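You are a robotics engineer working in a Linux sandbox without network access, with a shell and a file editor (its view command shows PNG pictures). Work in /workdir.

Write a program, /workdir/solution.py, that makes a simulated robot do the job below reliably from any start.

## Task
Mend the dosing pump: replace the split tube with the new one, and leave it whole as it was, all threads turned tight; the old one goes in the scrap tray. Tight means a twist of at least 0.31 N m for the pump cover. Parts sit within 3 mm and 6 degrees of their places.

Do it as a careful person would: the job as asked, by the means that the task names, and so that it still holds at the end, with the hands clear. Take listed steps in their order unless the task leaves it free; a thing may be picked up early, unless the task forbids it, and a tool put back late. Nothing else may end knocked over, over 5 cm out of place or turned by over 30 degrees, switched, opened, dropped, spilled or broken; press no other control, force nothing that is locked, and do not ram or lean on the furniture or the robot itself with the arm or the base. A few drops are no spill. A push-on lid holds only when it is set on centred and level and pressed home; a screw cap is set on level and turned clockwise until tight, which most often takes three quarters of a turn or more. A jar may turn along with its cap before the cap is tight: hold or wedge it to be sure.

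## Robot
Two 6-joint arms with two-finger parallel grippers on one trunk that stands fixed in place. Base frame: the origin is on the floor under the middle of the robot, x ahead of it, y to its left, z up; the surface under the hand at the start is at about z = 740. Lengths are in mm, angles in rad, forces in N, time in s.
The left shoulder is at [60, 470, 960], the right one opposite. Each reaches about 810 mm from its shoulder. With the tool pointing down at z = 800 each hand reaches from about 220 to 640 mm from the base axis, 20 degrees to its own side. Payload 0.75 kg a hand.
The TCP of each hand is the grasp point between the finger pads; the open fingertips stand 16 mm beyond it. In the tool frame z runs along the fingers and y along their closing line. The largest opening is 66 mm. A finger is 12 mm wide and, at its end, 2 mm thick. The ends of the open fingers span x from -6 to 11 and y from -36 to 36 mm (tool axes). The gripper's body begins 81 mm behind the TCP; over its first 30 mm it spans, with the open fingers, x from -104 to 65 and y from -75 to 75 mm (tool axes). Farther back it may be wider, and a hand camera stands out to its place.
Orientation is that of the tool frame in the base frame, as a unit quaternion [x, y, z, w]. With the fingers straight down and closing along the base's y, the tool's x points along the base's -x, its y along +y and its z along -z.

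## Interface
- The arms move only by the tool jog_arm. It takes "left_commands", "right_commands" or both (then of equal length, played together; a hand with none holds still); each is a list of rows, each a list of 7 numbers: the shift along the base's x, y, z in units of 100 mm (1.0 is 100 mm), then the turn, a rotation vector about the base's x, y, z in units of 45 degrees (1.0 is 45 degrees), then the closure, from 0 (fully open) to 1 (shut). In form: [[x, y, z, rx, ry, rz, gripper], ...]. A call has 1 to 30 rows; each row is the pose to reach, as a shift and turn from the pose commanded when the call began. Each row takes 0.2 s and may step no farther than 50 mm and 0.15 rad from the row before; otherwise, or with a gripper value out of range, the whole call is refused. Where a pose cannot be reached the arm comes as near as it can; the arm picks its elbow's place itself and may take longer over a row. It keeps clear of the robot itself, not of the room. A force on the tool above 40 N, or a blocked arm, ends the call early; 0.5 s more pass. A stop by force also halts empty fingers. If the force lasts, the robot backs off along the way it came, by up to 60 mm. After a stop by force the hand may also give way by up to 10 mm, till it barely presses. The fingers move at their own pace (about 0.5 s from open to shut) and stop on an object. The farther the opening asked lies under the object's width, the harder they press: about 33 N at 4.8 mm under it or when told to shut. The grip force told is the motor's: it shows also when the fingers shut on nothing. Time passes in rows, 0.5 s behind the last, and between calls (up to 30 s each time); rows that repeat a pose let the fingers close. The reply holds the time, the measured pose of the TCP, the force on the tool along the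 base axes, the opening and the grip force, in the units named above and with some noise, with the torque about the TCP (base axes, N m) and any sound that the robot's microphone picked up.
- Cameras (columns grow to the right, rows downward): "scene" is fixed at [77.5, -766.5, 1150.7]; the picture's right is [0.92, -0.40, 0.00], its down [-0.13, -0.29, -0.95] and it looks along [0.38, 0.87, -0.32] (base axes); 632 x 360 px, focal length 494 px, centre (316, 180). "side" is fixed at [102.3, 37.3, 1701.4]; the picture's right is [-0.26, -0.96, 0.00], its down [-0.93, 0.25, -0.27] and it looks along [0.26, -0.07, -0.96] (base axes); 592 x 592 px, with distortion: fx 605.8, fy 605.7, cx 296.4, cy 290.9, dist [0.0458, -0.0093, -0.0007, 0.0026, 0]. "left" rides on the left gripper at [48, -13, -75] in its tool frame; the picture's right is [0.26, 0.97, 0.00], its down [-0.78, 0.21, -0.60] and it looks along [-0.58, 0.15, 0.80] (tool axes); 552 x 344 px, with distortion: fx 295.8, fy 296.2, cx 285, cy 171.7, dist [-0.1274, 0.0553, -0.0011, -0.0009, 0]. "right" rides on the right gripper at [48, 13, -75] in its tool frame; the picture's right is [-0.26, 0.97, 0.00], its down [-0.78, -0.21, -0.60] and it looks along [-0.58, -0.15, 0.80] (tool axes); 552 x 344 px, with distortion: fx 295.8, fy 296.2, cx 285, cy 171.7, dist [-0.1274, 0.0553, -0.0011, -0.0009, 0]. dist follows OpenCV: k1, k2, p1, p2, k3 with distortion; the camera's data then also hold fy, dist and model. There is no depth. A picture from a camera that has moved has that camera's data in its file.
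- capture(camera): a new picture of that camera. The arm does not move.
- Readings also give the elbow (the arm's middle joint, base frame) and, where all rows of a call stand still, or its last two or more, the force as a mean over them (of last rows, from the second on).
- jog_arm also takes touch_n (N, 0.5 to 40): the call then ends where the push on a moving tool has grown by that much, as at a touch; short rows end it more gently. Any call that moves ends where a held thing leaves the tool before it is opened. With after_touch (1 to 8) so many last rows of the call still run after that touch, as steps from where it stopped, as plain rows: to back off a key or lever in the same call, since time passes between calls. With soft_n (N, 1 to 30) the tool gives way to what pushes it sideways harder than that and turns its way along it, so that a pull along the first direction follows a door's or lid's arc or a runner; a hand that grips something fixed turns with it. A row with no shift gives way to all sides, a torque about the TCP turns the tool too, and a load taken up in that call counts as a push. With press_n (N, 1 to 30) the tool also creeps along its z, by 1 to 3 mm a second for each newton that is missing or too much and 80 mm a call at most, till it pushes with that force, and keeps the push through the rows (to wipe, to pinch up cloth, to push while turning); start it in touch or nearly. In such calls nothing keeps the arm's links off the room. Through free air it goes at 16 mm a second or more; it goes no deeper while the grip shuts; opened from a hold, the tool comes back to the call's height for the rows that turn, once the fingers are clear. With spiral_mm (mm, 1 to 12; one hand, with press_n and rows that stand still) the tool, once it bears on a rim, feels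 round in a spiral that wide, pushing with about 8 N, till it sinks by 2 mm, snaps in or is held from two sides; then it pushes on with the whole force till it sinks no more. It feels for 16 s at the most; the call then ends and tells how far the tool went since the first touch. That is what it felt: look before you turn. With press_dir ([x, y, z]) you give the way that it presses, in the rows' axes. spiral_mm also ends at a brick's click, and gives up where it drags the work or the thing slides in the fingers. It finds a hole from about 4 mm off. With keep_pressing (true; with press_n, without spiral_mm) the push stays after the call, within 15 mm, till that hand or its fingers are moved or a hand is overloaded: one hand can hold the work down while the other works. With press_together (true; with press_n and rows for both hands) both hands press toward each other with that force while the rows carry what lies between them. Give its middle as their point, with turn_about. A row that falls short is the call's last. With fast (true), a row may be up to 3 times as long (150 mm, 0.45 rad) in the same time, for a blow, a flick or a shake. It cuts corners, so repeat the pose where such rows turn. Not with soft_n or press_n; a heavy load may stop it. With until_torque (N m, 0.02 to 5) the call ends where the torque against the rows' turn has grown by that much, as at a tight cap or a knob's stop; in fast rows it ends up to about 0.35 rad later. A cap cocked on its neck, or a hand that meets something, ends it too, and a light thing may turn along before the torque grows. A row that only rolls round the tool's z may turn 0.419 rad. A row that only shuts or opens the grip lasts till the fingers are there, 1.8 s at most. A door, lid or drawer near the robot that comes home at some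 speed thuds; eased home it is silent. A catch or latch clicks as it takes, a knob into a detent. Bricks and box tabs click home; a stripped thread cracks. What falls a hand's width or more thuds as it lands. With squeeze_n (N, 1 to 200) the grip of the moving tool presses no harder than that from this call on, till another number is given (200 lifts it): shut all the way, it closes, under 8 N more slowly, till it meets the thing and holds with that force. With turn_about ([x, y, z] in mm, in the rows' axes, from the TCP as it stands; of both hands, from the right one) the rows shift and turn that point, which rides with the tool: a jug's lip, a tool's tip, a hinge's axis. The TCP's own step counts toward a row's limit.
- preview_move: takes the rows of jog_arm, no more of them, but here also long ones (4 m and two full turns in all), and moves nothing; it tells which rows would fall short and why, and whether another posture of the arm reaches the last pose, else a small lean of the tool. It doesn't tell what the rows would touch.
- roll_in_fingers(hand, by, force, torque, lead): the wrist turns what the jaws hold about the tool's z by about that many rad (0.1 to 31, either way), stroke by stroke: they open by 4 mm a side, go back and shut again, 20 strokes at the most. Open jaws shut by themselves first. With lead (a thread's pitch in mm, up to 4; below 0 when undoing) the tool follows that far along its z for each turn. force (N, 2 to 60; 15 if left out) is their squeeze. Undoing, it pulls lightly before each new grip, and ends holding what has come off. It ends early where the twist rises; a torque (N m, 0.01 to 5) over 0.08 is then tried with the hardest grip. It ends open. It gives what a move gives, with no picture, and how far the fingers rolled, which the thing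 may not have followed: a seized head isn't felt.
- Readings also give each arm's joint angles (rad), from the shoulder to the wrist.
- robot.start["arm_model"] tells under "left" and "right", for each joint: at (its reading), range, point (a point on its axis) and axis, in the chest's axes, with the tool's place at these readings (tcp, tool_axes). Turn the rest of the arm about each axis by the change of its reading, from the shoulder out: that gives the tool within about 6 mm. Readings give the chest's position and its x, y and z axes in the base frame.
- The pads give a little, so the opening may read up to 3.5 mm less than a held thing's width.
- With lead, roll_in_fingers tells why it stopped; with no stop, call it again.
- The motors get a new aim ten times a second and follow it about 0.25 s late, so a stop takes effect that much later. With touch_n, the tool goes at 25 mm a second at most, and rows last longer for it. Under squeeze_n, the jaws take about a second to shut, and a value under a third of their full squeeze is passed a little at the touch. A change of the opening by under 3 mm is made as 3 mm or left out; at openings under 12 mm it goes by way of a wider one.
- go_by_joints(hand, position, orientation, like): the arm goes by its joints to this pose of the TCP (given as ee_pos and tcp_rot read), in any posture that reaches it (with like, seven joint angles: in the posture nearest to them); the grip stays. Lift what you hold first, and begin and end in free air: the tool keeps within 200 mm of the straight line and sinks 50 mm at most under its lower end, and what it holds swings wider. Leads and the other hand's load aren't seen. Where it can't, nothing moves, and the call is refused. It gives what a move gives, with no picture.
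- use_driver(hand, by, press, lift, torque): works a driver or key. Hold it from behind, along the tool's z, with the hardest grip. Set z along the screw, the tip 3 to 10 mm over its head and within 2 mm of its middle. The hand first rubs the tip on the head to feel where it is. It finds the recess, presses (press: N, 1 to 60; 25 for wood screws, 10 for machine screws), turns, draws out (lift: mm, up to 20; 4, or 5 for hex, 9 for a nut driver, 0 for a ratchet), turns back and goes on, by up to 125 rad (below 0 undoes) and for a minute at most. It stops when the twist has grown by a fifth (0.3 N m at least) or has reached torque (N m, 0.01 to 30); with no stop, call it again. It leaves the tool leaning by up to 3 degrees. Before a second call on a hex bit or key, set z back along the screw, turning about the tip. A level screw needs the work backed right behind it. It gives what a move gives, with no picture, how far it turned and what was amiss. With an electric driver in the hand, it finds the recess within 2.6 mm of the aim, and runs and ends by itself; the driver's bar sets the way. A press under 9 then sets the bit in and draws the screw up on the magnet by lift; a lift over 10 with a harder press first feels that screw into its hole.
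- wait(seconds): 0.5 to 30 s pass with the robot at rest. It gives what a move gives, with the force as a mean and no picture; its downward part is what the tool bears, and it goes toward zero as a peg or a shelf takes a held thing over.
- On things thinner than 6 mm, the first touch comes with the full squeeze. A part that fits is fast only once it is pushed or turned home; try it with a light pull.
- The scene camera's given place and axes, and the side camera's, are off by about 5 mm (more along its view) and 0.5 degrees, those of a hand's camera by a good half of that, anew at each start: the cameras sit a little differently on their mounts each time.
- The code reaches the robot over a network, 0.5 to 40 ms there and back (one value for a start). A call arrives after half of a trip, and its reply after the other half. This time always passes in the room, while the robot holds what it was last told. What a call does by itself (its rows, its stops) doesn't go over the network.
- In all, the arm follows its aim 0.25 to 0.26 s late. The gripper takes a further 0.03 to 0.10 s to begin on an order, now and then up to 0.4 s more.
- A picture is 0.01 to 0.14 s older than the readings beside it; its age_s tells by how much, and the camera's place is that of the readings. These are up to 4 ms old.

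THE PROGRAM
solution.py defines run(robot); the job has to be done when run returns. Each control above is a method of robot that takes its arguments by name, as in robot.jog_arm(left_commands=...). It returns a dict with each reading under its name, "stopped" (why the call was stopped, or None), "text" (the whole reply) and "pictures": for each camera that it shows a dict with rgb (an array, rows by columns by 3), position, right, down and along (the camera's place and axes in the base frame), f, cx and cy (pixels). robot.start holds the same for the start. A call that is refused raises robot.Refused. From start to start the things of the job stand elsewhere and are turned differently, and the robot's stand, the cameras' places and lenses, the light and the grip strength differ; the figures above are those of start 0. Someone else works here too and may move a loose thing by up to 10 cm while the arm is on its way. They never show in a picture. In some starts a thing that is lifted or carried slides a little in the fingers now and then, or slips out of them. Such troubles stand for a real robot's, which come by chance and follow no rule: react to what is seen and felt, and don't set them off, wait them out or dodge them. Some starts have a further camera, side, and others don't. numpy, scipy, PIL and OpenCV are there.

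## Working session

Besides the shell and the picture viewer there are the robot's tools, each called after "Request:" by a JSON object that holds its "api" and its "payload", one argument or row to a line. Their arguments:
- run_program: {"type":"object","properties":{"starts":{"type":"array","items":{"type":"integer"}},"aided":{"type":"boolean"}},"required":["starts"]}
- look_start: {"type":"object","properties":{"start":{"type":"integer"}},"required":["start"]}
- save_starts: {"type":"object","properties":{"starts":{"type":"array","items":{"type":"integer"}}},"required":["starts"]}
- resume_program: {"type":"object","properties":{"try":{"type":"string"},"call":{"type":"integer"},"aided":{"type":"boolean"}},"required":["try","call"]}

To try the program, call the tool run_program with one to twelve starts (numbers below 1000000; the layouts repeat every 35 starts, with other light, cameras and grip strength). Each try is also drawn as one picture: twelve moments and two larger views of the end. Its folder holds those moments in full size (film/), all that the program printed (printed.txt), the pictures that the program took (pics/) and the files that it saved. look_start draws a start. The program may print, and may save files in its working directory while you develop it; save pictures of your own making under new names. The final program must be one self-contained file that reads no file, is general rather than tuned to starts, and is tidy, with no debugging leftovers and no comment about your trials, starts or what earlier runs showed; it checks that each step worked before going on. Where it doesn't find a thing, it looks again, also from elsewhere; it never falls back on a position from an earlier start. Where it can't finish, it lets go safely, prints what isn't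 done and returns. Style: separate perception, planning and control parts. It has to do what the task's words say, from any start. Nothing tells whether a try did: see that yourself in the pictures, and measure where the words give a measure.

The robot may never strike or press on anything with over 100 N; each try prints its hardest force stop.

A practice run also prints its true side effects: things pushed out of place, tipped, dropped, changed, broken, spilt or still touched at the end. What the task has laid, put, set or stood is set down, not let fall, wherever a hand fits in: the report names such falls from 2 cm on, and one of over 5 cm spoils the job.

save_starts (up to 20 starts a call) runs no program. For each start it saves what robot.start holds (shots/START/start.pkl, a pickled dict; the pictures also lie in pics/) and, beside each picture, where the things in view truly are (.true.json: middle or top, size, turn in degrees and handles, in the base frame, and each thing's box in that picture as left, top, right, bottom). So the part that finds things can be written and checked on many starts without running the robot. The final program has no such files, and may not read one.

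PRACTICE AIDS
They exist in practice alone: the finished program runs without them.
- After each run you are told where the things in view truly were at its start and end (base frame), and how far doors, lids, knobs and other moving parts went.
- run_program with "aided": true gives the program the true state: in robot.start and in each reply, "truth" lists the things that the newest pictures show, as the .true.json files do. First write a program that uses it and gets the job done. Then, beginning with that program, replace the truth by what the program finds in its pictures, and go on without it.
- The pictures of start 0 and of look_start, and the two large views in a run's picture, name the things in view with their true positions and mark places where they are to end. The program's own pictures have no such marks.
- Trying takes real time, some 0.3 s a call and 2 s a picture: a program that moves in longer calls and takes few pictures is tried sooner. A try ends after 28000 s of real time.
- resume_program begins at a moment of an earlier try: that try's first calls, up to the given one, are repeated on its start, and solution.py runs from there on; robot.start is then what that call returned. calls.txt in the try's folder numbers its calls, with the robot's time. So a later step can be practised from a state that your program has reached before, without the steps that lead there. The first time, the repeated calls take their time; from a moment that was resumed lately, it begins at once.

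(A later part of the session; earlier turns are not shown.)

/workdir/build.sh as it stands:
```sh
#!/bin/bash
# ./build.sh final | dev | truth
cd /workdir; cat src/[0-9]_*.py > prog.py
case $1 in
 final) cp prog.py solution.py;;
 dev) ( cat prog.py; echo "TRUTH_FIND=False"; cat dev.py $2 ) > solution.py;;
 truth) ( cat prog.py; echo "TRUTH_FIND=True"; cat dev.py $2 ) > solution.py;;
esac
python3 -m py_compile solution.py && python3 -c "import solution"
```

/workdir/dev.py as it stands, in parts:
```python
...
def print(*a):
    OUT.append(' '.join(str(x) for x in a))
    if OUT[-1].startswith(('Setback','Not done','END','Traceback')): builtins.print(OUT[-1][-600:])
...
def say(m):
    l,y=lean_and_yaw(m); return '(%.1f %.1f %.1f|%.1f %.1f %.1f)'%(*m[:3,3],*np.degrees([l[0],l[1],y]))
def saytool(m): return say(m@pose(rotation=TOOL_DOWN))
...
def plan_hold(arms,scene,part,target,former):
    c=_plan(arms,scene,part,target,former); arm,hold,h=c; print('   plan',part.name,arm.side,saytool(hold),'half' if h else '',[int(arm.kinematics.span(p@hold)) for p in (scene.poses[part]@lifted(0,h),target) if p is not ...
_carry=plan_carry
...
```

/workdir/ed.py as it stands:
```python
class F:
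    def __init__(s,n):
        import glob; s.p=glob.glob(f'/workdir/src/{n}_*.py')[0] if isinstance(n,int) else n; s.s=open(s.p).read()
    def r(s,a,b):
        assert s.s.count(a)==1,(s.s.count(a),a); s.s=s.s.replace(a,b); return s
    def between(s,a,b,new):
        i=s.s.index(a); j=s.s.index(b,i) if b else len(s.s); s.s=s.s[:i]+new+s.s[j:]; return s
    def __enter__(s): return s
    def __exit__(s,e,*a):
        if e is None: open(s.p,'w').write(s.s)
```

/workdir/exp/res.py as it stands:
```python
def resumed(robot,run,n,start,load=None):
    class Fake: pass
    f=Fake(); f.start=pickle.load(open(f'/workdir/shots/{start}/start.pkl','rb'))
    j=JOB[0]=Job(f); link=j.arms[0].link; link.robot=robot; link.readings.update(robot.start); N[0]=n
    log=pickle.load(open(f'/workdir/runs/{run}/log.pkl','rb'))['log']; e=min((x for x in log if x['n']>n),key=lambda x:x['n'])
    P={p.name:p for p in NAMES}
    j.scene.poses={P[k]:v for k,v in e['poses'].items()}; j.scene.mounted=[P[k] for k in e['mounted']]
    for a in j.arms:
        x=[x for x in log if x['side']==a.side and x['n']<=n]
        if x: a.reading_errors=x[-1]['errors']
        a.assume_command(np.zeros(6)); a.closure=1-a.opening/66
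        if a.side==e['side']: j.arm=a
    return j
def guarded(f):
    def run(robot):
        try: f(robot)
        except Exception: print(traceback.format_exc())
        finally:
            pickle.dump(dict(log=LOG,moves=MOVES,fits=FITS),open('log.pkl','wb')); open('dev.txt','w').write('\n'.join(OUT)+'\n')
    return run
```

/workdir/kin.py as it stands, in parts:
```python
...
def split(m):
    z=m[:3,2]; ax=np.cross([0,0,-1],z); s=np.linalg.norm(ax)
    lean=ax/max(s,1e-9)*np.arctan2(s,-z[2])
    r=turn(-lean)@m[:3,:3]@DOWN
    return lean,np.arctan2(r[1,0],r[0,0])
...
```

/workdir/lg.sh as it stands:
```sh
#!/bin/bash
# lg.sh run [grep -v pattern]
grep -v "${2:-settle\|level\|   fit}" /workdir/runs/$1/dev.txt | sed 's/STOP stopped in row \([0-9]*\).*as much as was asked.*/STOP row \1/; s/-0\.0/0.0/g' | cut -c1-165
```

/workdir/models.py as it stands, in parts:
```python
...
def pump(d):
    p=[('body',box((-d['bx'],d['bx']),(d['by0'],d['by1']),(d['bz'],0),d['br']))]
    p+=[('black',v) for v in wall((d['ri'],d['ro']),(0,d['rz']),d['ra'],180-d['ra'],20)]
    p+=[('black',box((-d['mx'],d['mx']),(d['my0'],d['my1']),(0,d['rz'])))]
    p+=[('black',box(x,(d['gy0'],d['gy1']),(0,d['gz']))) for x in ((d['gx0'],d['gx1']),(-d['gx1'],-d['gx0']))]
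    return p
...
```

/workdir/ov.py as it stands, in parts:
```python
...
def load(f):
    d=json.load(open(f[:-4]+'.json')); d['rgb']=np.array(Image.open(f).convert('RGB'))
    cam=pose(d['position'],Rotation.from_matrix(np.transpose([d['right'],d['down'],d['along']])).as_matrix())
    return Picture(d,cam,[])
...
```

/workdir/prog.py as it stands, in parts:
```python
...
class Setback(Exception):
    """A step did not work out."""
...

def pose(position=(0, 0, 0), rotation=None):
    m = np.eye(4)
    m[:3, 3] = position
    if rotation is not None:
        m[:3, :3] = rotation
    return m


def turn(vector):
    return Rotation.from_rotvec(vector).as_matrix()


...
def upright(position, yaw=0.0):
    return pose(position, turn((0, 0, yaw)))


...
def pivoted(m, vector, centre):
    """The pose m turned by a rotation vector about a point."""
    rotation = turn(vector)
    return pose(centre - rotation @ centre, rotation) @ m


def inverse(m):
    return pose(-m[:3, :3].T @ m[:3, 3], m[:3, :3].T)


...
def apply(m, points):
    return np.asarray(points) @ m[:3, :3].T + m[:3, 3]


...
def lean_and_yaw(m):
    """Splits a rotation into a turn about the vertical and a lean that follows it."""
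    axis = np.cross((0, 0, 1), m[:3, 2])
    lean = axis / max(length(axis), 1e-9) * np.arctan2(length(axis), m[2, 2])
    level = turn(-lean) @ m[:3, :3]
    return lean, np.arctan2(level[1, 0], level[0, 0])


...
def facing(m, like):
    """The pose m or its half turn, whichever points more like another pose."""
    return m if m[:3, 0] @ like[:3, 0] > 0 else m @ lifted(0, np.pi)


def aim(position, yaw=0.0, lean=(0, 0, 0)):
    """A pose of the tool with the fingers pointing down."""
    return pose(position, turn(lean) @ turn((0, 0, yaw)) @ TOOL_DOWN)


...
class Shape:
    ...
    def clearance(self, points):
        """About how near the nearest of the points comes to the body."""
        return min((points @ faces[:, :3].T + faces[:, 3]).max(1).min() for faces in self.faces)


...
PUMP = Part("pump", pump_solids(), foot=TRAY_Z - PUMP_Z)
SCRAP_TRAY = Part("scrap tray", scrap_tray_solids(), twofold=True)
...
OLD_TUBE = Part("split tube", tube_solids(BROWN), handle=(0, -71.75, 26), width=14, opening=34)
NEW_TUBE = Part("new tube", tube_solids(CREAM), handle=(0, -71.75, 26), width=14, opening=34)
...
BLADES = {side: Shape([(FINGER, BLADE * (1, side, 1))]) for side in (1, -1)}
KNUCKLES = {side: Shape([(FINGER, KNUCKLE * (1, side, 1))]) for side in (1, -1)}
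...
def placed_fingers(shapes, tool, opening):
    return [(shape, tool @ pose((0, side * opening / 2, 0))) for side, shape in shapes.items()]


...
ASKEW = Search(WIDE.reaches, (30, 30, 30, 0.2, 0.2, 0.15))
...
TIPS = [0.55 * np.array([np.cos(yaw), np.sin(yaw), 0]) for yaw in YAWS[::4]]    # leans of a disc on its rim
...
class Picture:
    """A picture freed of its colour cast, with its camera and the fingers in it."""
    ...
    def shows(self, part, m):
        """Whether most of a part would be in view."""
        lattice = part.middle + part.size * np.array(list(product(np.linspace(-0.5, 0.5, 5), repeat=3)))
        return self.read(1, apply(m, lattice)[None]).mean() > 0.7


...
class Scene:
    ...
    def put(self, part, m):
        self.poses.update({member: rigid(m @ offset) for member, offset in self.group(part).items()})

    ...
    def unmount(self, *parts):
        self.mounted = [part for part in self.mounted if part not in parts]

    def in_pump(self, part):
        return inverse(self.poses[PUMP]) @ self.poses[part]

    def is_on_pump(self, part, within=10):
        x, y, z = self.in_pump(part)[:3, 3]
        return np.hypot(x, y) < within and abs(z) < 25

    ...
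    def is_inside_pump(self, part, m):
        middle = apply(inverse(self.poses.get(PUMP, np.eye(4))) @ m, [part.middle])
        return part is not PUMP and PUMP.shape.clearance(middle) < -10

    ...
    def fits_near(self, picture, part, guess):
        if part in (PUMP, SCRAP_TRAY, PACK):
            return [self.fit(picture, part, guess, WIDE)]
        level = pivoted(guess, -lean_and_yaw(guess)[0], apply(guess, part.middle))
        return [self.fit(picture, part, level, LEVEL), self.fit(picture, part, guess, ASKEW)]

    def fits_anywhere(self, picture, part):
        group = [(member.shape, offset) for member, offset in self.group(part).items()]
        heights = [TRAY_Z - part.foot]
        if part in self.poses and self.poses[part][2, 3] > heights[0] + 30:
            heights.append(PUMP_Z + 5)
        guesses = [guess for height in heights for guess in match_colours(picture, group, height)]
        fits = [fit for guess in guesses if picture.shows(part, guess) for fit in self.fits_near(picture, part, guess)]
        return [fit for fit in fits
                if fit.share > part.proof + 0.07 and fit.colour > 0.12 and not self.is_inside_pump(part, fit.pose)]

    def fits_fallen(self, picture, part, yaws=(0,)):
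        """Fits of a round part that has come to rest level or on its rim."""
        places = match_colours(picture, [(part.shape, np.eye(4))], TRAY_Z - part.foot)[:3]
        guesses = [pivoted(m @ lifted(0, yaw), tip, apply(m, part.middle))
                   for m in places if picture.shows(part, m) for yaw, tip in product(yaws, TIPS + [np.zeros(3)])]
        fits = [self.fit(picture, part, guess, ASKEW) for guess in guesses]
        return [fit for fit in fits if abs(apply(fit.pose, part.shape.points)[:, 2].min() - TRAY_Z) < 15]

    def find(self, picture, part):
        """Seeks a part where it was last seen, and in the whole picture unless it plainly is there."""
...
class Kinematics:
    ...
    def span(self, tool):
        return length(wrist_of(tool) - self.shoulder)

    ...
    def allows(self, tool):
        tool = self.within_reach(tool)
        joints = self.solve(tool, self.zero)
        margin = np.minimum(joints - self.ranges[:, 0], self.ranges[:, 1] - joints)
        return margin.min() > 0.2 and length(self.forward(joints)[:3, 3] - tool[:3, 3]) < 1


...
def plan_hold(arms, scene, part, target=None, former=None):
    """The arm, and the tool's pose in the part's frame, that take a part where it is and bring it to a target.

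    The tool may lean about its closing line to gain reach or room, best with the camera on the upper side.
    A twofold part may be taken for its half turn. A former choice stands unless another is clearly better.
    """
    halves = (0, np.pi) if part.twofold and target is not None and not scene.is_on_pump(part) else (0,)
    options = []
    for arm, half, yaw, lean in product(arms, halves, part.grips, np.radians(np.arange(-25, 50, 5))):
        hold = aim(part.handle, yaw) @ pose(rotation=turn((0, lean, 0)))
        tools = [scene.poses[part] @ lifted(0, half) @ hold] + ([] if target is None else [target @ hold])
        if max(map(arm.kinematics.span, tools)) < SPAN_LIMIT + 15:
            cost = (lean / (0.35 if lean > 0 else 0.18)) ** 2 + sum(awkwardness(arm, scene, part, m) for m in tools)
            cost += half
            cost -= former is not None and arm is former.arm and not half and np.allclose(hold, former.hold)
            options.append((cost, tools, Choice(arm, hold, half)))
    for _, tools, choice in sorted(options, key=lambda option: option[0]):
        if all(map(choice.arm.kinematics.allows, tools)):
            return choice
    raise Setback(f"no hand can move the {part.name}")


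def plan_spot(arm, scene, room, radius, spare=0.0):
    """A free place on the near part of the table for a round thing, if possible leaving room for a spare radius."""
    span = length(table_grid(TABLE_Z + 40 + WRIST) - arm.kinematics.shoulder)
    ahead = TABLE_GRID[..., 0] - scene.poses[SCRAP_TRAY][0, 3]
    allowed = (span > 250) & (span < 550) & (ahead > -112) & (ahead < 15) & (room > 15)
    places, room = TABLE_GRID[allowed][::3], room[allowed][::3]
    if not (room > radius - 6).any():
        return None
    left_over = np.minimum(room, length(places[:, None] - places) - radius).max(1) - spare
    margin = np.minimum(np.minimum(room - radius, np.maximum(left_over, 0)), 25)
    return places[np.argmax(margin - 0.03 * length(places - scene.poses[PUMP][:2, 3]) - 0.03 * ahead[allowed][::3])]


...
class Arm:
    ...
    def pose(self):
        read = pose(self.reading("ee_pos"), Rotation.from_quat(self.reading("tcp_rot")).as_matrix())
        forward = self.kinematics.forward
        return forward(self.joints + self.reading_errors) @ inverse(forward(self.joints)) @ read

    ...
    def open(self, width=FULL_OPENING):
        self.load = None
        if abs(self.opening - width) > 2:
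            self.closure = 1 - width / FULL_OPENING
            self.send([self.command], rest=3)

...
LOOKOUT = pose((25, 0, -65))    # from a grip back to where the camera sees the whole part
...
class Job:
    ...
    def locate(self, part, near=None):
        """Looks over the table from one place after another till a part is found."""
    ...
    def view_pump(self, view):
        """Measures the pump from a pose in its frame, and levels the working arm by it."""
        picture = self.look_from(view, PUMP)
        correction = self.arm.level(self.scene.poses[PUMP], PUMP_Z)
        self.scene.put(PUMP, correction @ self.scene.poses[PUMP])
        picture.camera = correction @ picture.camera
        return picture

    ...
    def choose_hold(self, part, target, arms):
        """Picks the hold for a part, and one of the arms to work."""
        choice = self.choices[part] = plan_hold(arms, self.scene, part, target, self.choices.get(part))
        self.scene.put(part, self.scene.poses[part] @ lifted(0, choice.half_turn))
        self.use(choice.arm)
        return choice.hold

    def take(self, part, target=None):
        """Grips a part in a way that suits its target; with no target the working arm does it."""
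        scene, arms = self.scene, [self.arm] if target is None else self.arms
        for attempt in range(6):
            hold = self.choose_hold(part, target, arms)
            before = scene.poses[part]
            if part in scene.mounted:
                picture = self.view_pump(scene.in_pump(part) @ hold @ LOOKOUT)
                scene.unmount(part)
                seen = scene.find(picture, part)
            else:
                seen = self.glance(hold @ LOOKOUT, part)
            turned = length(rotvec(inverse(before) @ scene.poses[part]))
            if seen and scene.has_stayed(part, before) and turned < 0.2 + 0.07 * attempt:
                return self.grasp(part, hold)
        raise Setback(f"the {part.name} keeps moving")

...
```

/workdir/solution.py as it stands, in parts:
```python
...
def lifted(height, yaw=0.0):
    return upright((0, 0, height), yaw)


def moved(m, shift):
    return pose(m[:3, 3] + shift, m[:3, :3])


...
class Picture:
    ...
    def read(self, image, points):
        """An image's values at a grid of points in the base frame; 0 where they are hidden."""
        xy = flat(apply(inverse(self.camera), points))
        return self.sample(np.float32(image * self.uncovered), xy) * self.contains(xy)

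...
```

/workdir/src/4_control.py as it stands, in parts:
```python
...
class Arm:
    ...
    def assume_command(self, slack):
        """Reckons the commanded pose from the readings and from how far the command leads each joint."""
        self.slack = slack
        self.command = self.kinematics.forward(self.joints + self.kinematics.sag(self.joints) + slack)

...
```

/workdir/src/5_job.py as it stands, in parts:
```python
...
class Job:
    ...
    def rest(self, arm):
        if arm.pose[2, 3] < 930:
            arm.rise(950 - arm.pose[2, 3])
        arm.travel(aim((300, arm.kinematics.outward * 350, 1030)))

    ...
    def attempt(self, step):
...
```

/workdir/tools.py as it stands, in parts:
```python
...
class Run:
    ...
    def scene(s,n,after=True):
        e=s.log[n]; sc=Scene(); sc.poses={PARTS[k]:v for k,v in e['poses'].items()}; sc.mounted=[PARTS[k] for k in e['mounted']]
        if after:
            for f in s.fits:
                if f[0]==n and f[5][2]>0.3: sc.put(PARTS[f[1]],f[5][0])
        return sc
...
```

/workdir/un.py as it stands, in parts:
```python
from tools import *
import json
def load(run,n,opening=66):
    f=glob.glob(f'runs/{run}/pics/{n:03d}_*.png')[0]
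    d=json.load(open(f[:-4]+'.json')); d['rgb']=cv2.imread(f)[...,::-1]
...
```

```bash
cd /workdir && cat > rp.py <<'E'
from prog import *
import pickle,json
from PIL import Image
np.set_printoptions(suppress=True,precision=1)
class Fake: pass
f=Fake(); f.start=pickle.load(open('shots/298/start.pkl','rb')); j=Job(f); a=j.arms[1]; s=j.scene
def say(m):
    l,y=lean_and_yaw(m); return '(%.1f %.1f %.1f|%.1f %.1f %.1f)'%(*m[:3,3],*np.degrees([l[0],l[1],y]))
def pic(path,a,opening=66):
    d=json.load(open(path+'.json')); d['rgb']=np.array(Image.open(path+'.png').convert('RGB'))
    cam=pose(d['position'],Rotation.from_matrix(np.transpose([d['right'],d['down'],d['along']])).as_matrix()); t=inverse(a.mount)
    return Picture(d,cam,placed_fingers(BLADES,t,opening)+placed_fingers(KNUCKLES,t,opening))
P=upright((421,28,807),np.radians(-70))@pose((0,15,0))
s.mounted=[]; s.poses={PUMP:P,OLD_TUBE:P,SCRAP_TRAY:upright((432,-141,745),np.radians(-93))}
p=pic('runs/102_start298/pics/157_right',a)
print(s.find(p,OLD_TUBE),say(s.poses[OLD_TUBE]))
for fit in s.fits_near(p,OLD_TUBE,P)+s.fits_anywhere(p,OLD_TUBE): print(fit.share,fit.edges,say(fit.pose))
print('pump',[say(x.pose) for x in s.fits_near(p,PUMP,P)])
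target=facing(s.poses[SCRAP_TRAY],s.poses[OLD_TUBE])@pose((0,29,4))
for arm in j.arms:
  for yaw in OLD_TUBE.grips:
    print(arm.side,yaw,[(l,*[int(arm.kinematics.span(m@aim(OLD_TUBE.handle,yaw)@pose(rotation=turn((0,np.radians(l),0))))) for m in (s.poses[OLD_TUBE],target)],*[int(arm.kinematics.allows(m@aim(OLD_TUBE.handle,yaw)@pose(rotation=turn((0,np.radians(l),0))))) for m in (s.poses[OLD_TUBE],target)]) for l in range(-25,50,10)])
print(plan_hold(j.arms,s,OLD_TUBE,target))
E
python3 rp.py
```

```text
True (439.0 27.0 817.3|0.9 -5.4 -70.6)
0.5 322 (436.8 27.5 820.0|0.0 -0.0 -71.5)
0.6163934426229508 305 (439.0 27.0 817.3|0.9 -5.4 -70.6)
pump ['(436.4 26.4 807.1|-1.9 1.3 -69.2)']
left 0.0 [(-25, 474, 621, 1, 0), (-15, 507, 648, 1, 0), (-5, 541, 677, 1, 0), (5, 574, 707, 1, 0), (15, 607, 736, 0, 0), (25, 638, 765, 0, 0), (35, 667, 792, 0, 0), (45, 693, 817, 0, 0)]
left 3.141592653589793 [(-25, 638, 765, 0, 0), (-15, 607, 736, 0, 0), (-5, 574, 707, 0, 0), (5, 541, 677, 0, 0), (15, 507, 648, 0, 0), (25, 474, 621, 1, 0), (35, 444, 597, 1, 0), (45, 418, 578, 1, 0)]
right 0.0 [(-25, 612, 533, 0, 1), (-15, 590, 506, 0, 1), (-5, 568, 480, 1, 1), (5, 546, 454, 1, 1), (15, 526, 430, 1, 1), (25, 508, 408, 1, 1), (35, 492, 389, 1, 1), (45, 481, 376, 1, 1)]
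right 3.141592653589793 [(-25, 508, 408, 1, 1), (-15, 526, 430, 1, 1), (-5, 546, 454, 1, 1), (5, 568, 480, 1, 1), (15, 590, 506, 0, 1), (25, 612, 533, 0, 1), (35, 633, 558, 0, 1), (45, 653, 581, 0, 0)]
Choice(arm=<prog.Arm object at 0x7fa95a96fb10>, hold=array([[ -1. ,   0. ,  -0.1,   0. ],
       [  0. ,   1. ,   0. , -71.8],
       [  0.1,   0. ,  -1. ,  26. ],
       [  0. ,   0. ,   0. ,   1. ]]), half_turn=0)
```

```bash
cd /workdir && cat > rp2.py <<'E'
exec(open('rp.py').read().split("print(s.find")[0])
pf=s.fits_near(p,PUMP,P)[0].pose
p.camera=P@inverse(pf)@p.camera
rng=np.random.default_rng(0)
for k in range(14):
    G=moved(P@lifted(0,rng.normal()*0.02),rng.normal(size=3)*(7,7,0))
    s.poses={PUMP:G,OLD_TUBE:G,SCRAP_TRAY:upright((432,-141,745),np.radians(-93))}
    fs=s.fits_near(p,OLD_TUBE,G)+s.fits_anywhere(p,OLD_TUBE)
    print((G-P)[:2,3],*['%.2f/%d c%.2f %s'%(f.share,f.edges,f.colour,say(f.pose)) for f in fs[1:]])
E
python3 rp2.py; cat > exp/c2.py <<'E'
def run(robot):
    r=robot.capture(camera='right')
    for t in r['truth']:
        if t['name'] in('split tube','dosing pump'): print(t)
E
cp exp/c2.py solution.py; tail -14 runs/102_start298/calls.txt
```

```text
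[-0.9  4.5] 0.60/286 c0.42 (437.6 33.3 817.2|2.7 -6.8 -71.3)
[2.5 9.1] 0.62/272 c0.43 (437.7 33.4 817.2|2.5 -6.5 -71.5)
[-8.9 -4.4] 0.93/259 c0.56 (438.4 34.4 820.4|2.9 -10.6 -70.5)
[-1.5 -8.7] 0.91/259 c0.55 (438.5 34.4 820.2|2.7 -11.1 -70.5)
[-2.2  2.9] 0.62/307 c0.44 (437.5 33.4 817.3|2.9 -6.6 -71.4)
[ 9.6 -4.7] 0.88/277 c0.52 (438.3 34.5 820.6|3.1 -10.1 -70.6)
[ 0.7 -5.2] 0.71/225 c0.54 (437.5 33.4 817.3|2.8 -6.6 -71.4)
[ 1.5 -7.1] 0.94/249 c0.58 (438.5 34.5 820.4|2.9 -10.8 -70.4)
[3.8 1.5] 0.62/261 c0.51 (437.5 33.3 817.3|2.5 -6.7 -71.5)
[-0.9  5.5] 0.63/309 c0.45 (437.6 33.3 817.2|2.5 -6.7 -71.5)
[10.6  9.4] 0.50/237 c0.49 (448.9 32.8 808.8|-7.4 -5.4 -73.2)
[-2.2 10.2] 0.61/299 c0.44 (437.5 33.4 817.2|2.8 -6.5 -71.5)
[9.2 2.5] 0.92/271 c0.56 (438.4 34.5 820.4|3.0 -10.6 -70.4)
[ 4.6 -9. ] 0.91/267 c0.49 (438.4 34.4 820.4|3.0 -10.6 -70.5)
125 190.2 s jog_arm
126 194.2 s jog_arm
127 196.7 s jog_arm
128 196.7 s capture
129 200.6 s jog_arm
130 201.9 s jog_arm
131 201.9 s capture
132 204.6 s jog_arm
133 205.7 s jog_arm
134 207.0 s jog_arm
135 208.6 s jog_arm
136 209.9 s jog_arm
137 211.2 s jog_arm
138 214.9 s jog_arm
```

```bash
cd /workdir && ./build.sh final && cat > rp3.py <<'E'
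exec(open('rp.py').read().split("print(s.find")[0])
pf=s.fits_near(p,PUMP,P)[0].pose
p.camera=P@inverse(pf)@p.camera
q=pic('runs/102_start298/pics/154_right',a)
print('tray',*['%.2f/%d c%.2f %s'%(f.share,f.edges,f.colour,say(f.pose)) for f in s.fits_anywhere(q,SCRAP_TRAY)])
rng=np.random.default_rng(1)
for k in range(30):
    G=moved(P@lifted(0,rng.normal()*0.02),rng.normal(size=3)*(10,10,3))
    s.poses={PUMP:G,OLD_TUBE:G,SCRAP_TRAY:upright((432,-141,745),np.radians(-93))}
    r=s.find(p,OLD_TUBE)
    target=facing(s.poses[SCRAP_TRAY],s.poses[OLD_TUBE])@pose((0,29,4))
    try: c=plan_hold(j.arms,s,OLD_TUBE,target); c=c.arm.side
    except Setback: c='NONE'
    if c=='NONE' or not r or abs(s.poses[OLD_TUBE][0,3]-438)>2: print((G-P)[:3,3],r,say(s.poses[OLD_TUBE]),c)
E
python3 rp3.py; sed -n '/    def chain/,/    def span/p' prog.py
```

```text
tray 0.85/235 c0.88 (432.0 -153.7 744.0|-1.3 3.5 87.0) 0.86/235 c0.88 (431.9 -153.8 744.0|-1.4 3.5 -93.0)
[-18.9  -1.7  -1.3] True (448.4 -4.2 737.9|3.6 2.8 126.8) NONE
[20.4  6.5  2. ] True (444.7 33.4 814.4|-3.5 -5.1 -73.0) right
[ -0.2 -12.5  -0.9] True (434.8 31.9 808.7|-0.0 -0.0 -71.4) right
[-14.8  -1.1  -1.3] True (435.1 30.4 808.7|-0.0 -0.0 -73.2) right
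[  1.9 -16.3  -3.6] True (434.8 31.9 808.2|-0.0 0.0 -71.3) right
[  0.3 -14.3   1. ] True (434.8 31.9 808.8|-0.0 0.0 -71.4) right
[ 3.8 -8.8 -4.5] True (434.8 31.9 809.3|-0.0 -0.0 -71.5) right
    def chain(self, joints):
        """The tool's pose, and each joint's axis with a point on it."""
        m, axes, points = np.eye(4), [], []
        for point, axis, rotation in zip(self.points, self.axes, turn(self.axes * (joints - self.zero)[:, None])):
            axes.append(m[:3, :3] @ axis)
            points.append(apply(m, point))
            m = m @ pose(point - rotation @ point, rotation)
        return m @ self.tool, np.array(axes), np.array(points)

    def forward(self, joints):
        return self.chain(joints)[0]

    def refine(self, goal, joints):
        """The joint angles for a pose near that of the given ones; the elbow stays bent even if they fall short."""
        for _ in range(40):
            tool, axes, points = self.chain(joints)
            error = np.r_[goal[:3, 3] - tool[:3, 3], WRIST * rotvec(goal @ inverse(tool))]
            jacobian = np.c_[np.cross(axes, tool[:3, 3] - points), WRIST * axes].T
            for elbow_damping in (2, 1e12):
                damping = np.diag((2, 2, elbow_damping, 2, 2, 2))
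                step = np.linalg.solve(jacobian.T @ jacobian + damping, jacobian.T @ error)
                if joints[2] > ELBOW_LIMIT or step[2] > 0:
                    break
            joints = joints + step / max(1, np.abs(step).max() / 0.3)
            joints[2] = max(joints[2], ELBOW_LIMIT)
            if np.abs(step).max() < 5e-5:
                break
        return joints

    def follow(self, goal, joints):
        """The joint angles that the short way to a pose would end in if the roll joint had no stop."""
        for waypoint in straight_path(self.forward(joints), goal, step=200, angle=0.8):
            joints = self.refine(waypoint, joints)
        return joints

    def solve(self, goal, joints):
        joints = self.follow(goal, joints)
        return np.r_[joints[:5], wrap(joints[5])]

    def path(self, start, goal, joints):
        """A straight path from a pose with these joint angles; a wide turn avoids the roll joint's stop."""
        roll = self.roll_of(self.follow(goal, joints))
        return straight_path(start, goal, round(roll / (2 * np.pi)) if abs(roll - self.roll_of(joints)) > 0.2 else 0)

    def sag(self, joints):
        """How far the arm's weight bends each joint away from its command."""
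        tool, _, points = self.chain(joints)
        outward = unit((wrist_of(tool) - self.shoulder) * (1, 1, 0))
        to_tool, to_wrist = (tool[:3, 3] - points) @ outward, (wrist_of(tool) - points) @ outward
        return -1e-3 * ((0, 0.03, 0.018, 0, 0, 0) * to_wrist + (0, 0.01, 0.01, 0, 0.03, 0) * to_tool
                        + (0, 0, 0, 0, 2, 0))

    def roll_of(self, joints):
        """The last joint's angle, counted clockwise from above."""
        return joints[5] * np.sign(self.axes[5] @ self.tool[:3, 2])

    def span(self, tool):
```

```bash
cd /workdir && grep -n "^TIPS\|^PUMP_Z\|^TRAY_Z\|^TABLE_Z" -A1 prog.py; grep -n "def clearance" -A6 prog.py; grep -n "^PUMP = " -B1 -A12 prog.py; cat > rp4.py <<'E'
exec(open('rp.py').read().split("print(s.find")[0])
pf=s.fits_near(p,PUMP,P)[0].pose
p.camera=P@inverse(pf)@p.camera
s.poses[PUMP]=P
mid=apply(P,OLD_TUBE.middle)
f=s.fit(p,OLD_TUBE,P,ASKEW)
for k in range(3):
    print('%.2f/%d c%.2f %s'%(f.share,f.edges,f.colour,say(f.pose))); f=s.fit(p,OLD_TUBE,f.pose,ASKEW)
for sc in (1,0.5):
  for tip in TIPS+[np.zeros(3)]:
    f=s.fit(p,OLD_TUBE,moved(pivoted(P,np.array(tip)*sc,mid),(0,0,8)),ASKEW); print(tip,'%.2f/%d c%.2f %s'%(f.share,f.edges,f.colour,say(f.pose)))
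E
python3 rp4.py
```

```text
210:TABLE_Z, TRAY_Z, PUMP_Z = 740.0, 745.0, 807.0
211-PITCH, THREAD_TURN = 4.0, 2 * np.pi
--
355:TIPS = [0.55 * np.array([np.cos(yaw), np.sin(yaw), 0]) for yaw in YAWS[::4]]    # leans of a disc on its rim
356-
199:    def clearance(self, points):
200-        """About how near the nearest of the points comes to the body."""
201-        return min((points @ faces[:, :3].T + faces[:, 3]).max(1).min() for faces in self.faces)
202-
203-
204-# =============================================================================
205-# The parts and the hand
284-
285:PUMP = Part("pump", pump_solids(), foot=TRAY_Z - PUMP_Z)
286-SCRAP_TRAY = Part("scrap tray", scrap_tray_solids(), twofold=True)
287-# The detergent pack stands tall beside the work and is known by its red top.
288-PACK = Part("pack", [(RED, box((-46, 46), (-59.5, 59.5), (-1, 0))), (WHITE, box((-54, 54), (-67, 67), (-165, -8)))],
289-            foot=-160, twofold=True, radius=110, proof=0.78)
290-OLD_TUBE = Part("split tube", tube_solids(BROWN), handle=(0, -71.75, 26), width=14, opening=34)
291-NEW_TUBE = Part("new tube", tube_solids(CREAM), handle=(0, -71.75, 26), width=14, opening=34)
292-# The rotor's knob has ten flats; the fingers take two of them.
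293-ROTOR = Part("rotor", rotor_solids(), twofold=True, radius=32, proof=0.58,
294-             handle=(0, 0, 37), grips=(-18, 18, 162, 198), width=20, opening=38)
295-OVERTURNED = Part("overturned rotor", overturned_rotor_solids(), twofold=True, radius=32, proof=0.62,
296-                  handle=(0, 0, 40), width=17, opening=38)
297-# The cover is clear, so only its blue wing is modelled. Seen edge-on, the wing's sides mostly mirror the light.
0.64/278 c0.51 (437.5 33.4 817.3|2.8 -6.6 -71.4)
0.66/271 c0.52 (437.5 33.5 817.3|2.8 -6.6 -71.4)
0.90/273 c0.56 (438.5 34.5 820.4|3.0 -10.6 -70.5)
[0.6 0.  0. ] 0.62/313 c0.44 (438.3 33.5 821.6|8.1 -7.2 -72.6)
[0.4 0.3 0. ] 0.65/253 c0.51 (436.4 34.7 819.3|5.2 -3.4 -71.4)
[0.2 0.5 0. ] 0.43/276 c0.42 (432.7 35.0 818.7|8.0 6.0 -72.8)
[-0.2  0.5  0. ] 0.39/167 c0.36 (428.7 28.8 803.7|-13.0 19.0 -72.5)
[-0.4  0.3  0. ] 0.33/232 c0.35 (430.6 29.9 812.4|-17.0 13.8 -72.9)
[-0.6  0.   0. ] 0.49/263 c0.46 (436.5 31.7 820.7|-15.4 -7.9 -72.7)
[-0.4 -0.3  0. ] 0.69/221 c0.58 (439.3 33.2 819.0|-1.2 -16.5 -70.0)
[-0.2 -0.5  0. ] 0.86/257 c0.57 (438.6 34.3 820.2|2.2 -11.5 -70.4)
[ 0.2 -0.5  0. ] 0.89/265 c0.57 (438.5 34.4 820.2|2.8 -11.1 -70.4)
[ 0.4 -0.3  0. ] 0.89/267 c0.56 (438.5 34.5 820.4|3.2 -10.7 -70.4)
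[0. 0. 0.] 0.64/276 c0.51 (437.5 33.5 817.3|2.9 -6.6 -71.4)
[0.6 0.  0. ] 0.66/274 c0.51 (437.5 33.5 817.4|3.0 -6.5 -71.4)
[0.4 0.3 0. ] 0.66/272 c0.51 (437.5 33.5 817.4|3.1 -6.4 -71.5)
[0.2 0.5 0. ] 0.65/270 c0.52 (437.4 33.5 817.3|2.9 -6.4 -71.5)
[-0.2  0.5  0. ] 0.65/266 c0.51 (437.5 33.5 817.3|2.8 -6.5 -71.5)
[-0.4  0.3  0. ] 0.66/276 c0.52 (437.5 33.4 817.3|2.7 -6.6 -71.5)
[-0.6  0.   0. ] 0.91/269 c0.57 (438.5 34.5 820.4|2.8 -10.7 -70.4)
[-0.4 -0.3  0. ] 0.90/257 c0.57 (438.5 34.4 820.3|2.7 -10.9 -70.4)
[-0.2 -0.5  0. ] 0.89/261 c0.57 (438.5 34.5 820.3|2.8 -10.9 -70.4)
[ 0.2 -0.5  0. ] 0.88/266 c0.57 (438.5 34.5 820.3|3.0 -10.8 -70.4)
[ 0.4 -0.3  0. ] 0.89/259 c0.57 (438.5 34.5 820.4|3.0 -10.7 -70.4)
[0. 0. 0.] 0.64/276 c0.51 (437.5 33.5 817.3|2.9 -6.6 -71.4)
```

```bash
cd /workdir && cat > /tmp/e.py <<'E'
from ed import F
with F(2) as f:
    f.r('''        return part is not PUMP and PUMP.shape.clearance(middle) < -10''',
'''        return part is not PUMP and PUMP.shape.clearance(np.maximum(middle, (-np.inf, -np.inf, PUMP.foot / 2))) < -10''')
    f.r('''self.fits_near(picture, part, guess)]
        return [fit for fit in fits
''','''self.fits_near(picture, part, guess)]
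        if part is OLD_TUBE and picture.shows(part, self.poses[PUMP]):
            fits += self.fits_perched(picture, part)
        return [fit for fit in fits
''')
    f.r('''    def fits_fallen(self''','''    def fits_perched(self, picture, part):
        """Fits of a part that has dropped askew into the pump."""
        raised = self.poses[PUMP] @ lifted(8)
        return [self.fit(picture, part, pivoted(raised, tip / 2, apply(raised, part.middle)), ASKEW) for tip in TIPS]

    def fits_fallen(self''')
with F(3) as f:
    f.r('''    raise Setback(f"no hand can move the {part.name}")
''','''    return None
''')
with F(5) as f:
    f.r('''        """Picks the hold for a part, and one of the arms to work."""
        choice = self.choices[part] = plan_hold(arms, self.scene, part, target, self.choices.get(part))
''','''        """Picks the hold for a part, and one of the arms to work. Where there is none, the part is sought anew."""
        choice = self.choices[part] = plan_hold(arms, self.scene, part, target, self.choices.get(part))
        if choice is None:
            self.locate(part)
            raise Setback(f"no hand can move the {part.name}")
''')
    f.r('''            if part in scene.mounted:
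                picture = self.view_pump(scene.in_pump(part) @ hold @ LOOKOUT)
                scene.unmount(part)
''','''            if attempt == 0 and scene.is_on_pump(part):
                offset = scene.in_pump(part)
                picture = self.view_pump(offset @ hold @ LOOKOUT)
                scene.unmount(part)
                scene.put(part, scene.poses[PUMP] @ offset)
''')
E
PYTHONPATH=. python3 /tmp/e.py && ./build.sh final; awk 'length>120' solution.py | wc -l; python3 un.py; grep -n "plan_hold(\|class Setback\|Setback" prog.py | head -8; sed -i 's/    c=_plan(arms,scene,part,target,former); arm/    c=_plan(arms,scene,part,target,former)\n    if c is None: return None\n    arm/' dev.py; sed -i "s/c=c.arm.side/c=c.arm.side if c else 'NONE'/" rp3.py; time python3 rp3.py; cp solution.py final_v12.py
```

```text
0
22:class Setback(Exception):
26:class Slip(Setback):
718:            raise Setback("the rotor lies upside down")
946:def plan_hold(arms, scene, part, target=None, former=None):
1088:            raise Setback(f"the robot refused a call ({refusal})") from refusal
1214:            raise Setback(f"the {self.side} arm was {stopped}")
1216:            raise Setback(f"the {self.load.name} is held fast")
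1229:                raise Setback(f"the {self.side} hand met something")
tray 0.85/235 c0.88 (432.0 -153.7 744.0|-1.3 3.5 87.0) 0.86/235 c0.88 (431.9 -153.8 744.0|-1.4 3.5 -93.0)
[20.4  6.5  2. ] True (444.7 33.4 814.4|-3.5 -5.1 -73.0) right
[ -0.2 -12.5  -0.9] True (434.8 31.9 808.7|-0.0 -0.0 -71.4) right
[  1.9 -16.3  -3.6] True (434.8 31.9 808.2|-0.0 0.0 -71.3) right
[  0.3 -14.3   1. ] True (434.8 31.9 808.8|-0.0 0.0 -71.4) right
[ 3.8 -8.8 -4.5] True (434.8 31.9 809.3|-0.0 -0.0 -71.5) right
real	0m35.079s
user	0m51.996s
sys	0m0.378s
```

```bash
cd /workdir && cat > rp5.py <<'E'
exec(open('rp.py').read().split("print(s.find")[0])
pf=s.fits_near(p,PUMP,P)[0].pose
p.camera=P@inverse(pf)@p.camera
print(OLD_TUBE.proof,PUMP.proof)
for d in [(0,-12.5,-1),(3.8,-8.8,-4.5),(20,6,2),(-19,-2,-1),(0,0,0)]:
    G=moved(P,d)
    s.poses={PUMP:G,OLD_TUBE:G,SCRAP_TRAY:upright((432,-141,745),np.radians(-93))}
    print(d,*['%.2f/%d c%.2f'%(f.share,f.edges,f.colour) for f in s.fits_near(p,OLD_TUBE,G)],'pump',*['%.2f/%d c%.2f'%(f.share,f.edges,f.colour) for f in s.fits_near(p,PUMP,G)])
    print('  ',s.find(p,PUMP),say(s.poses[PUMP])); s.put(OLD_TUBE,s.poses[PUMP])
    print('  ',*['%.2f/%d c%.2f'%(f.share,f.edges,f.colour) for f in s.fits_near(p,OLD_TUBE,s.poses[PUMP])],s.find(p,OLD_TUBE),say(s.poses[OLD_TUBE]))
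E
python3 rp5.py
```

```text
0.45 0.45
(0, -12.5, -1) 0.61/218 c0.41 0.63/232 c0.47 pump 0.42/325 c0.44
   False (435.1 20.6 806.0|0.0 0.0 -70.0)
   0.61/218 c0.41 0.63/232 c0.47 True (434.8 32.0 809.3|-0.0 0.0 -71.4)
(3.8, -8.8, -4.5) 0.55/235 c0.42 0.67/261 c0.50 pump 0.79/306 c0.58
   True (435.1 33.1 807.0|0.0 -0.0 -70.0)
   0.51/298 c0.43 0.64/275 c0.50 True (438.5 34.5 820.4|2.7 -10.7 -70.5)
(20, 6, 2) 0.44/259 c0.44 0.57/260 c0.53 pump 0.36/181 c0.33
   False (455.1 39.1 809.0|0.0 0.0 -70.0)
   0.44/259 c0.44 0.57/260 c0.53 True (443.2 33.8 814.9|-2.6 -9.9 -71.1)
(-19, -2, -1) 0.49/236 c0.42 0.68/235 c0.50 pump 0.24/337 c0.28
   False (416.1 31.1 806.0|0.0 0.0 -70.0)
   0.49/236 c0.42 0.68/235 c0.50 True (437.6 33.4 817.2|2.5 -6.9 -71.4)
(0, 0, 0) 0.50/260 c0.44 0.64/278 c0.51 pump 0.83/291 c0.61
   True (435.1 33.1 807.0|0.0 0.2 -70.0)
   0.51/289 c0.43 0.64/278 c0.51 True (438.5 34.5 820.4|2.7 -10.7 -70.5)
```

```bash
cd /workdir && cat > exp/c3.py <<'E'
exec(open('/workdir/exp/res.py').read())
@guarded
def run(robot):
    class Fake: pass
    f=Fake(); f.start=pickle.load(open('/workdir/shots/298/start.pkl','rb'))
    j=JOB[0]=Job(f); link=j.arms[0].link; link.robot=robot; link.readings.update(robot.start); N[0]=128
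    for a in j.arms: a.assume_command(np.zeros(6)); a.closure=1-a.opening/66
    j.arm=j.arms[1]
    P=moved(upright((421,28,807),np.radians(-70))@pose((0,15,0)),(-19,-8,0))
    j.scene.mounted=[]; j.scene.poses={PUMP:P,OLD_TUBE:P,SCRAP_TRAY:upright((432,-141,745),np.radians(-93)),NEW_TUBE:upright((393,170,745),np.radians(-93))@pose((0,27,0))}
    builtins.print(j.attempt(j.scrap_old_tube)); j.rest(j.arm)
E
./build.sh dev exp/c3.py
```

```text
(no output)
```

Request:
{"api": "resume_program", "payload": {
  "try": "102_start298",
  "call": 128,
  "aided": true
}}

```text
start 298: the program ran to its end; ended at 198 s after 13 calls; force stops 0; side effects: none; picture: runs/104_start298/film.png
truly, at the start (base frame, mm): dosing pump middle [421.0, 28.0, 789.0], turned -70.0 degrees; new tube middle [393.0, 170.0, 760.0], turned -93.0 degrees; pump rotor middle [436.0, 33.0, 825.0], turned -70.0 degrees; pump cover middle [436.0, 33.0, 849.0], turned -70.0 degrees; split tube middle [410.0, 24.0, 822.0], turned -70.0 degrees; scrap tray top [432.0, -141.0, 749.0], turned -93.0 degrees; scrap tray middle [432.0, -141.0, 760.0], turned -93.0 degrees; service tray middle [451.0, 6.0, 748.0], turned -93.0 degrees; blue coupling middle [411.0, -391.0, 748.0], turned 0.0 degrees; red coupling middle [497.0, -381.0, 748.0], turned 0.0 degrees; detergent pack middle [615.0, -404.0, 822.0], turned -90.0 degrees
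truly, at the end (base frame, mm): dosing pump middle [421.0, 28.0, 789.0], turned -70.0 degrees; new tube middle [393.0, 170.0, 760.0], turned -93.0 degrees; pump rotor middle [325.0, 428.0, 758.0], turned 111.0 degrees; pump cover middle [365.0, 324.0, 763.0], turned -88.0 degrees; split tube middle [411.0, 25.0, 830.0], turned -71.0 degrees; scrap tray top [432.0, -141.0, 749.0], turned -93.0 degrees; scrap tray middle [432.0, -141.0, 760.0], turned -93.0 degrees; service tray middle [451.0, 6.0, 748.0], turned -93.0 degrees; blue coupling middle [411.0, -391.0, 748.0], turned 0.0 degrees; red coupling middle [497.0, -381.0, 748.0], turned 0.0 degrees
Setback: the robot refused a call (-0.0015151515151514694 is not a number from 0 to 1).
Setback: the robot refused a call (-0.0015151515151514694 is not a number from 0 to 1).
Setback: the robot refused a call (-0.0015151515151514694 is not a number from 0 to 1).
Setback: the robot refused a call (-0.0015151515151514694 is not a number from 0 to 1).
Setback: the robot refused a call (-0.0015151515151514694 is not a number from 0 to 1).
Setback: the robot refused a call (-0.0015151515151514694 is not a number from 0 to 1).
Setback: the robot refused a call (-0.0015151515151514694 is not a number from 0 to 1).
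Setback: the robot refused a call (-0.0015151515151514694 is not a number from 0 to 1).
Setback: the robot refused a call (-0.0015151515151514694 is not a number from 0 to 1).
Setback: the robot refused a call (-0.0015151515151514694 is not a number from 0 to 1).
Setback: the robot refused a call (-0.0015151515151514694 is not a number from 0 to 1).
Setback: the robot refused a call (-0.0015151515151514694 is not a number from 0 to 1).
False
"stopped"]
              ~~~~~~~~~~~~~~^^^^^^^^^^^^^^^^^^^^^^^^^^^^^^^^^^^^^^^^^^^^^^^^^^^^^^^^^
  File "solution.py", line 1941, in <lambda>
    old=getattr(cls,name); setattr(cls,name,lambda self,*a,**k:f(old,self,*a,**k)); return f
                                                               ~^^^^^^^^^^^^^^^^^
  File "solution.py", line 1945, in _
    r=old(self,name,**k); N[0]+=1
  File "solution.py", line 1088, in call
    raise Setback(f"the robot refused a call ({refusal})") from refusal
<run_path>.Setback: the robot refused a call (-0.0015151515151514694 is not a number from 0 to 1)
```

```bash
cd /workdir && ./lg.sh $(ls runs | tail -1) 'settle\|level' | head -30; ./build.sh final; cmp solution.py final_v12.py
```

```text
   plan split tube right (0.0 -71.8 26.0|0.0 5.0 0.0)  [546, 454]
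Setback: the robot refused a call (0.0015151515151514694 is not a number from 0 to 1).
Setback: the robot refused a call (0.0015151515151514694 is not a number from 0 to 1).
   plan split tube right (0.0 -71.8 26.0|0.0 5.0 0.0)  [546, 454]
Setback: the robot refused a call (0.0015151515151514694 is not a number from 0 to 1).
Setback: the robot refused a call (0.0015151515151514694 is not a number from 0 to 1).
   plan split tube right (0.0 -71.8 26.0|0.0 5.0 0.0)  [546, 454]
Setback: the robot refused a call (0.0015151515151514694 is not a number from 0 to 1).
Setback: the robot refused a call (0.0015151515151514694 is not a number from 0 to 1).
   plan split tube right (0.0 -71.8 26.0|0.0 5.0 0.0)  [546, 454]
Setback: the robot refused a call (0.0015151515151514694 is not a number from 0 to 1).
Setback: the robot refused a call (0.0015151515151514694 is not a number from 0 to 1).
   plan split tube right (0.0 -71.8 26.0|0.0 5.0 0.0)  [546, 454]
Setback: the robot refused a call (0.0015151515151514694 is not a number from 0 to 1).
Setback: the robot refused a call (0.0015151515151514694 is not a number from 0 to 1).
   plan split tube right (0.0 -71.8 26.0|0.0 5.0 0.0)  [546, 454]
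Setback: the robot refused a call (0.0015151515151514694 is not a number from 0 to 1).
Setback: the robot refused a call (0.0015151515151514694 is not a number from 0 to 1).
Traceback (most recent call last):
  File "solution.py", line 1086, in call
    reply = getattr(self.robot, name)(**arguments)
Refused: 0.0015151515151514694 is not a number from 0 to 1

The above exception was the direct cause of the following exception:
```

```bash
cd /workdir && sed -i 's/a.closure=1-a.opening\/66/a.closure=0.0/' exp/c3.py && ./build.sh dev exp/c3.py
```

```text
(no output)
```

Request:
{"api": "resume_program", "payload": {
  "try": "102_start298",
  "call": 128,
  "aided": true
}}

```text
start 298: the program ran to its end; ended at 245 s after 35 calls; force stops 0; side effects: none; picture: runs/105_start298/film.png
truly, at the start (base frame, mm): dosing pump middle [421.0, 28.0, 789.0], turned -70.0 degrees; new tube middle [393.0, 170.0, 760.0], turned -93.0 degrees; pump rotor middle [436.0, 33.0, 825.0], turned -70.0 degrees; pump cover middle [436.0, 33.0, 849.0], turned -70.0 degrees; split tube middle [410.0, 24.0, 822.0], turned -70.0 degrees; scrap tray top [432.0, -141.0, 749.0], turned -93.0 degrees; scrap tray middle [432.0, -141.0, 760.0], turned -93.0 degrees; service tray middle [451.0, 6.0, 748.0], turned -93.0 degrees; blue coupling middle [411.0, -391.0, 748.0], turned 0.0 degrees; red coupling middle [497.0, -381.0, 748.0], turned 0.0 degrees; detergent pack middle [615.0, -404.0, 822.0], turned -90.0 degrees
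truly, at the end (base frame, mm): dosing pump middle [422.0, 28.0, 789.0], turned -70.0 degrees; new tube middle [393.0, 170.0, 760.0], turned -93.0 degrees; pump rotor middle [325.0, 428.0, 758.0], turned 111.0 degrees; pump cover middle [365.0, 324.0, 763.0], turned -88.0 degrees; split tube middle [430.0, -142.0, 764.0], turned -94.0 degrees; scrap tray top [432.0, -141.0, 749.0], turned -93.0 degrees; blue coupling middle [411.0, -391.0, 748.0], turned 0.0 degrees; red coupling middle [368.0, -501.0, 748.0], turned 0.0 degrees; black plug middle [325.0, -533.0, 748.0], turned -180.0 degrees; red coupling middle [497.0, -381.0, 748.0], turned 0.0 degrees; scrap tray middle [432.0, -141.0, 760.0], turned -93.0 degrees; blue coupling middle [454.0, -551.0, 748.0], turned 0.0 degrees; detergent pack middle [615.0, -404.0, 822.0], turned -90.0 degrees; rinse aid pack middle [615.0, -505.0, 822.0], turned -90.0 degrees; blue hose middle [412.0, -625.0, 744.0]; red hose middle [497.0, -615.0, 744.0]
True
```

```bash
cd /workdir && ./lg.sh $(ls runs | tail -1) 'settle\|level' | head -30; ./build.sh final; cmp solution.py final_v12.py
```

```text
   plan split tube right (0.0 -71.8 26.0|0.0 5.0 0.0)  [546, 454]
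   anywhere130 scrap tray 0.86/226 c0.89 (433.0 -153.8 739.5|-1.3 4.0 -93.2) 0.85/230 c0.89 (433.0 -153.8 739.4|-1.4 4.0 86.8) T(432 -141 745|t0 y-93)
   fit130 scrap tray 0.85/230 c0.89 0.86/226 c0.89 (433.0 -153.8 739.4|-1.4 4.0 -93.2) T(432 -141 745|t0 y-93)
   plan split tube right (0.0 -71.8 26.0|0.0 5.0 0.0)  [546, 462]
   anywhere132 pump T(435.1 33.1 807|t0 y-70)
   fit132 pump 0.23/364 c0.32 NOT SEEN T(435.1 33.1 807|t0 y-70)
   anywhere134 pump 0.55/269 c0.63 (439.5 22.2 799.5|-3.5 -1.8 -69.4) T(435.1 33.1 807|t0 y-70)
   fit134 pump 0.48/258 c0.46 0.55/269 c0.63 (439.5 22.2 799.5|-3.5 -1.8 -69.4) T(435.1 33.1 807|t0 y-70)
   fit136 pump 0.74/329 c0.58 (437.6 25.9 803.6|-1.7 1.1 -69.4) T(435.1 33.1 807|t0 y-70)
   anywhere136 split tube 0.93/288 c0.52 (446.0 35.5 821.0|2.6 -9.7 -70.2) 0.91/285 c0.51 (446.1 35.4 821.0|2.5 -10.0 -70.1) T(436.6 33.8 815|t9 y-71)
   fit136 split tube 0.46/294 c0.42 0.61/293 c0.45 0.61/293 c0.45 (446.0 35.5 821.0|2.6 -9.7 -70.2) T(436.6 33.8 815|t9 y-71)
   plan split tube right (0.0 -71.8 26.0|0.0 5.0 0.0)  [542, 462]
   fit138 split tube 0.43/319 c0.39 0.87/279 c0.58 (446.3 34.9 820.9|2.6 -9.4 -70.4) T(436.6 33.8 815|t9 y-71)
   fit142 split tube 0.78/324 c0.51 (446.3 35.3 821.5|2.5 -9.5 -70.4) T(436.6 33.8 815|t9 y-71)
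[146] close_on r (375.6 10.6 833.7|7.5 -7.7 -69.5) s543 F -2 -3 2 M 0.06 0.2 0.03 tw0.05 w 13.9
   carry [376  11 859] [376  11 877] [ 392 -150  877] [ 392 -150  881]
   fit151 split tube 0.96/277 c0.48 (463.4 -155.9 854.4|-1.0 3.9 -93.6) T(457 -156.9 855|t4 y-94)
   fit151 scrap tray 0.88/124 c0.90 (438.1 -141.7 742.2|0.7 0.9 -93.3) T(432 -141 745|t0 y-93)
[155] STOP stopped in row 6 (right hand): the force on the tool changed
[155] lower r (394.4 -138.5 775.0|5.5 0.7 -93.1) s459 F -2 -2 0 M 0.07 -0.32 0.01 tw0.04 w 13.9
   fit161 scrap tray 0.90/151 c0.81 (439.5 -140.2 745.0|0.5 0.0 -93.2) T(432 -141 745|t0 y-93)
   fit161 split tube 0.90/272 c0.51 0.89/270 c0.51 (464.7 -142.4 750.1|0.0 0.0 -93.7) T(457 -143.9 749|t0 y-94)
```

```bash
cd /workdir && ls runs/105_start298/pics | head -20 | tr '\n' ' '; cat > rp6.py <<'E'
exec(open('rp.py').read().split("print(s.find")[0])
import glob
D=pickle.load(open('runs/105_start298/log.pkl','rb'))
fs=[f[:-4] for f in sorted(glob.glob('runs/105_start298/pics/*_right.png'))]
fs=fs[-len(D['log']):]
N={p.name:p for p in (PUMP,OLD_TUBE,NEW_TUBE,SCRAP_TRAY)}
for l,f in list(zip(D['log'],fs))[1:4]:
    p=pic(f,a); p.camera=l['camera']; s.poses={N[k]:v for k,v in l['poses'].items()}
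    for k in range(4):
        fits=s.fits_near(p,PUMP,s.poses[PUMP]); r=s.find(p,PUMP); print(l['n'],k,'%.2f'%fits[0].share,r,say(s.poses[PUMP]))
E
python3 rp6.py
```

```text
156_right.json 156_right.png 158_right.json 158_right.png 160_right.json 160_right.png 162_right.json 162_right.png 165_right.json 165_right.png 167_right.json 167_right.png 171_right.json 171_right.png 181_right.json 181_right.png 192_right.json 192_right.png 132 0 0.24 False (416.1 25.1 807.0|0.0 0.0 -70.0)
132 1 0.24 False (416.1 25.1 807.0|0.0 0.0 -70.0)
132 2 0.24 False (416.1 25.1 807.0|0.0 0.0 -70.0)
132 3 0.24 False (416.1 25.1 807.0|0.0 0.0 -70.0)
134 0 0.48 True (439.5 22.2 799.4|-3.5 -1.8 -69.4)
134 1 0.60 True (437.6 23.4 802.3|-2.6 0.1 -69.7)
134 2 0.59 True (439.6 22.3 799.3|-3.6 -1.6 -69.4)
134 3 0.60 True (439.4 22.5 799.7|-3.7 -1.9 -69.4)
136 0 0.75 True (437.6 25.9 803.6|-1.7 1.1 -69.4)
136 1 0.74 True (437.6 26.0 803.6|-1.7 1.2 -69.5)
136 2 0.74 True (437.6 25.9 803.6|-1.7 1.3 -69.5)
136 3 0.75 True (437.6 25.9 803.6|-1.7 1.2 -69.5)
```

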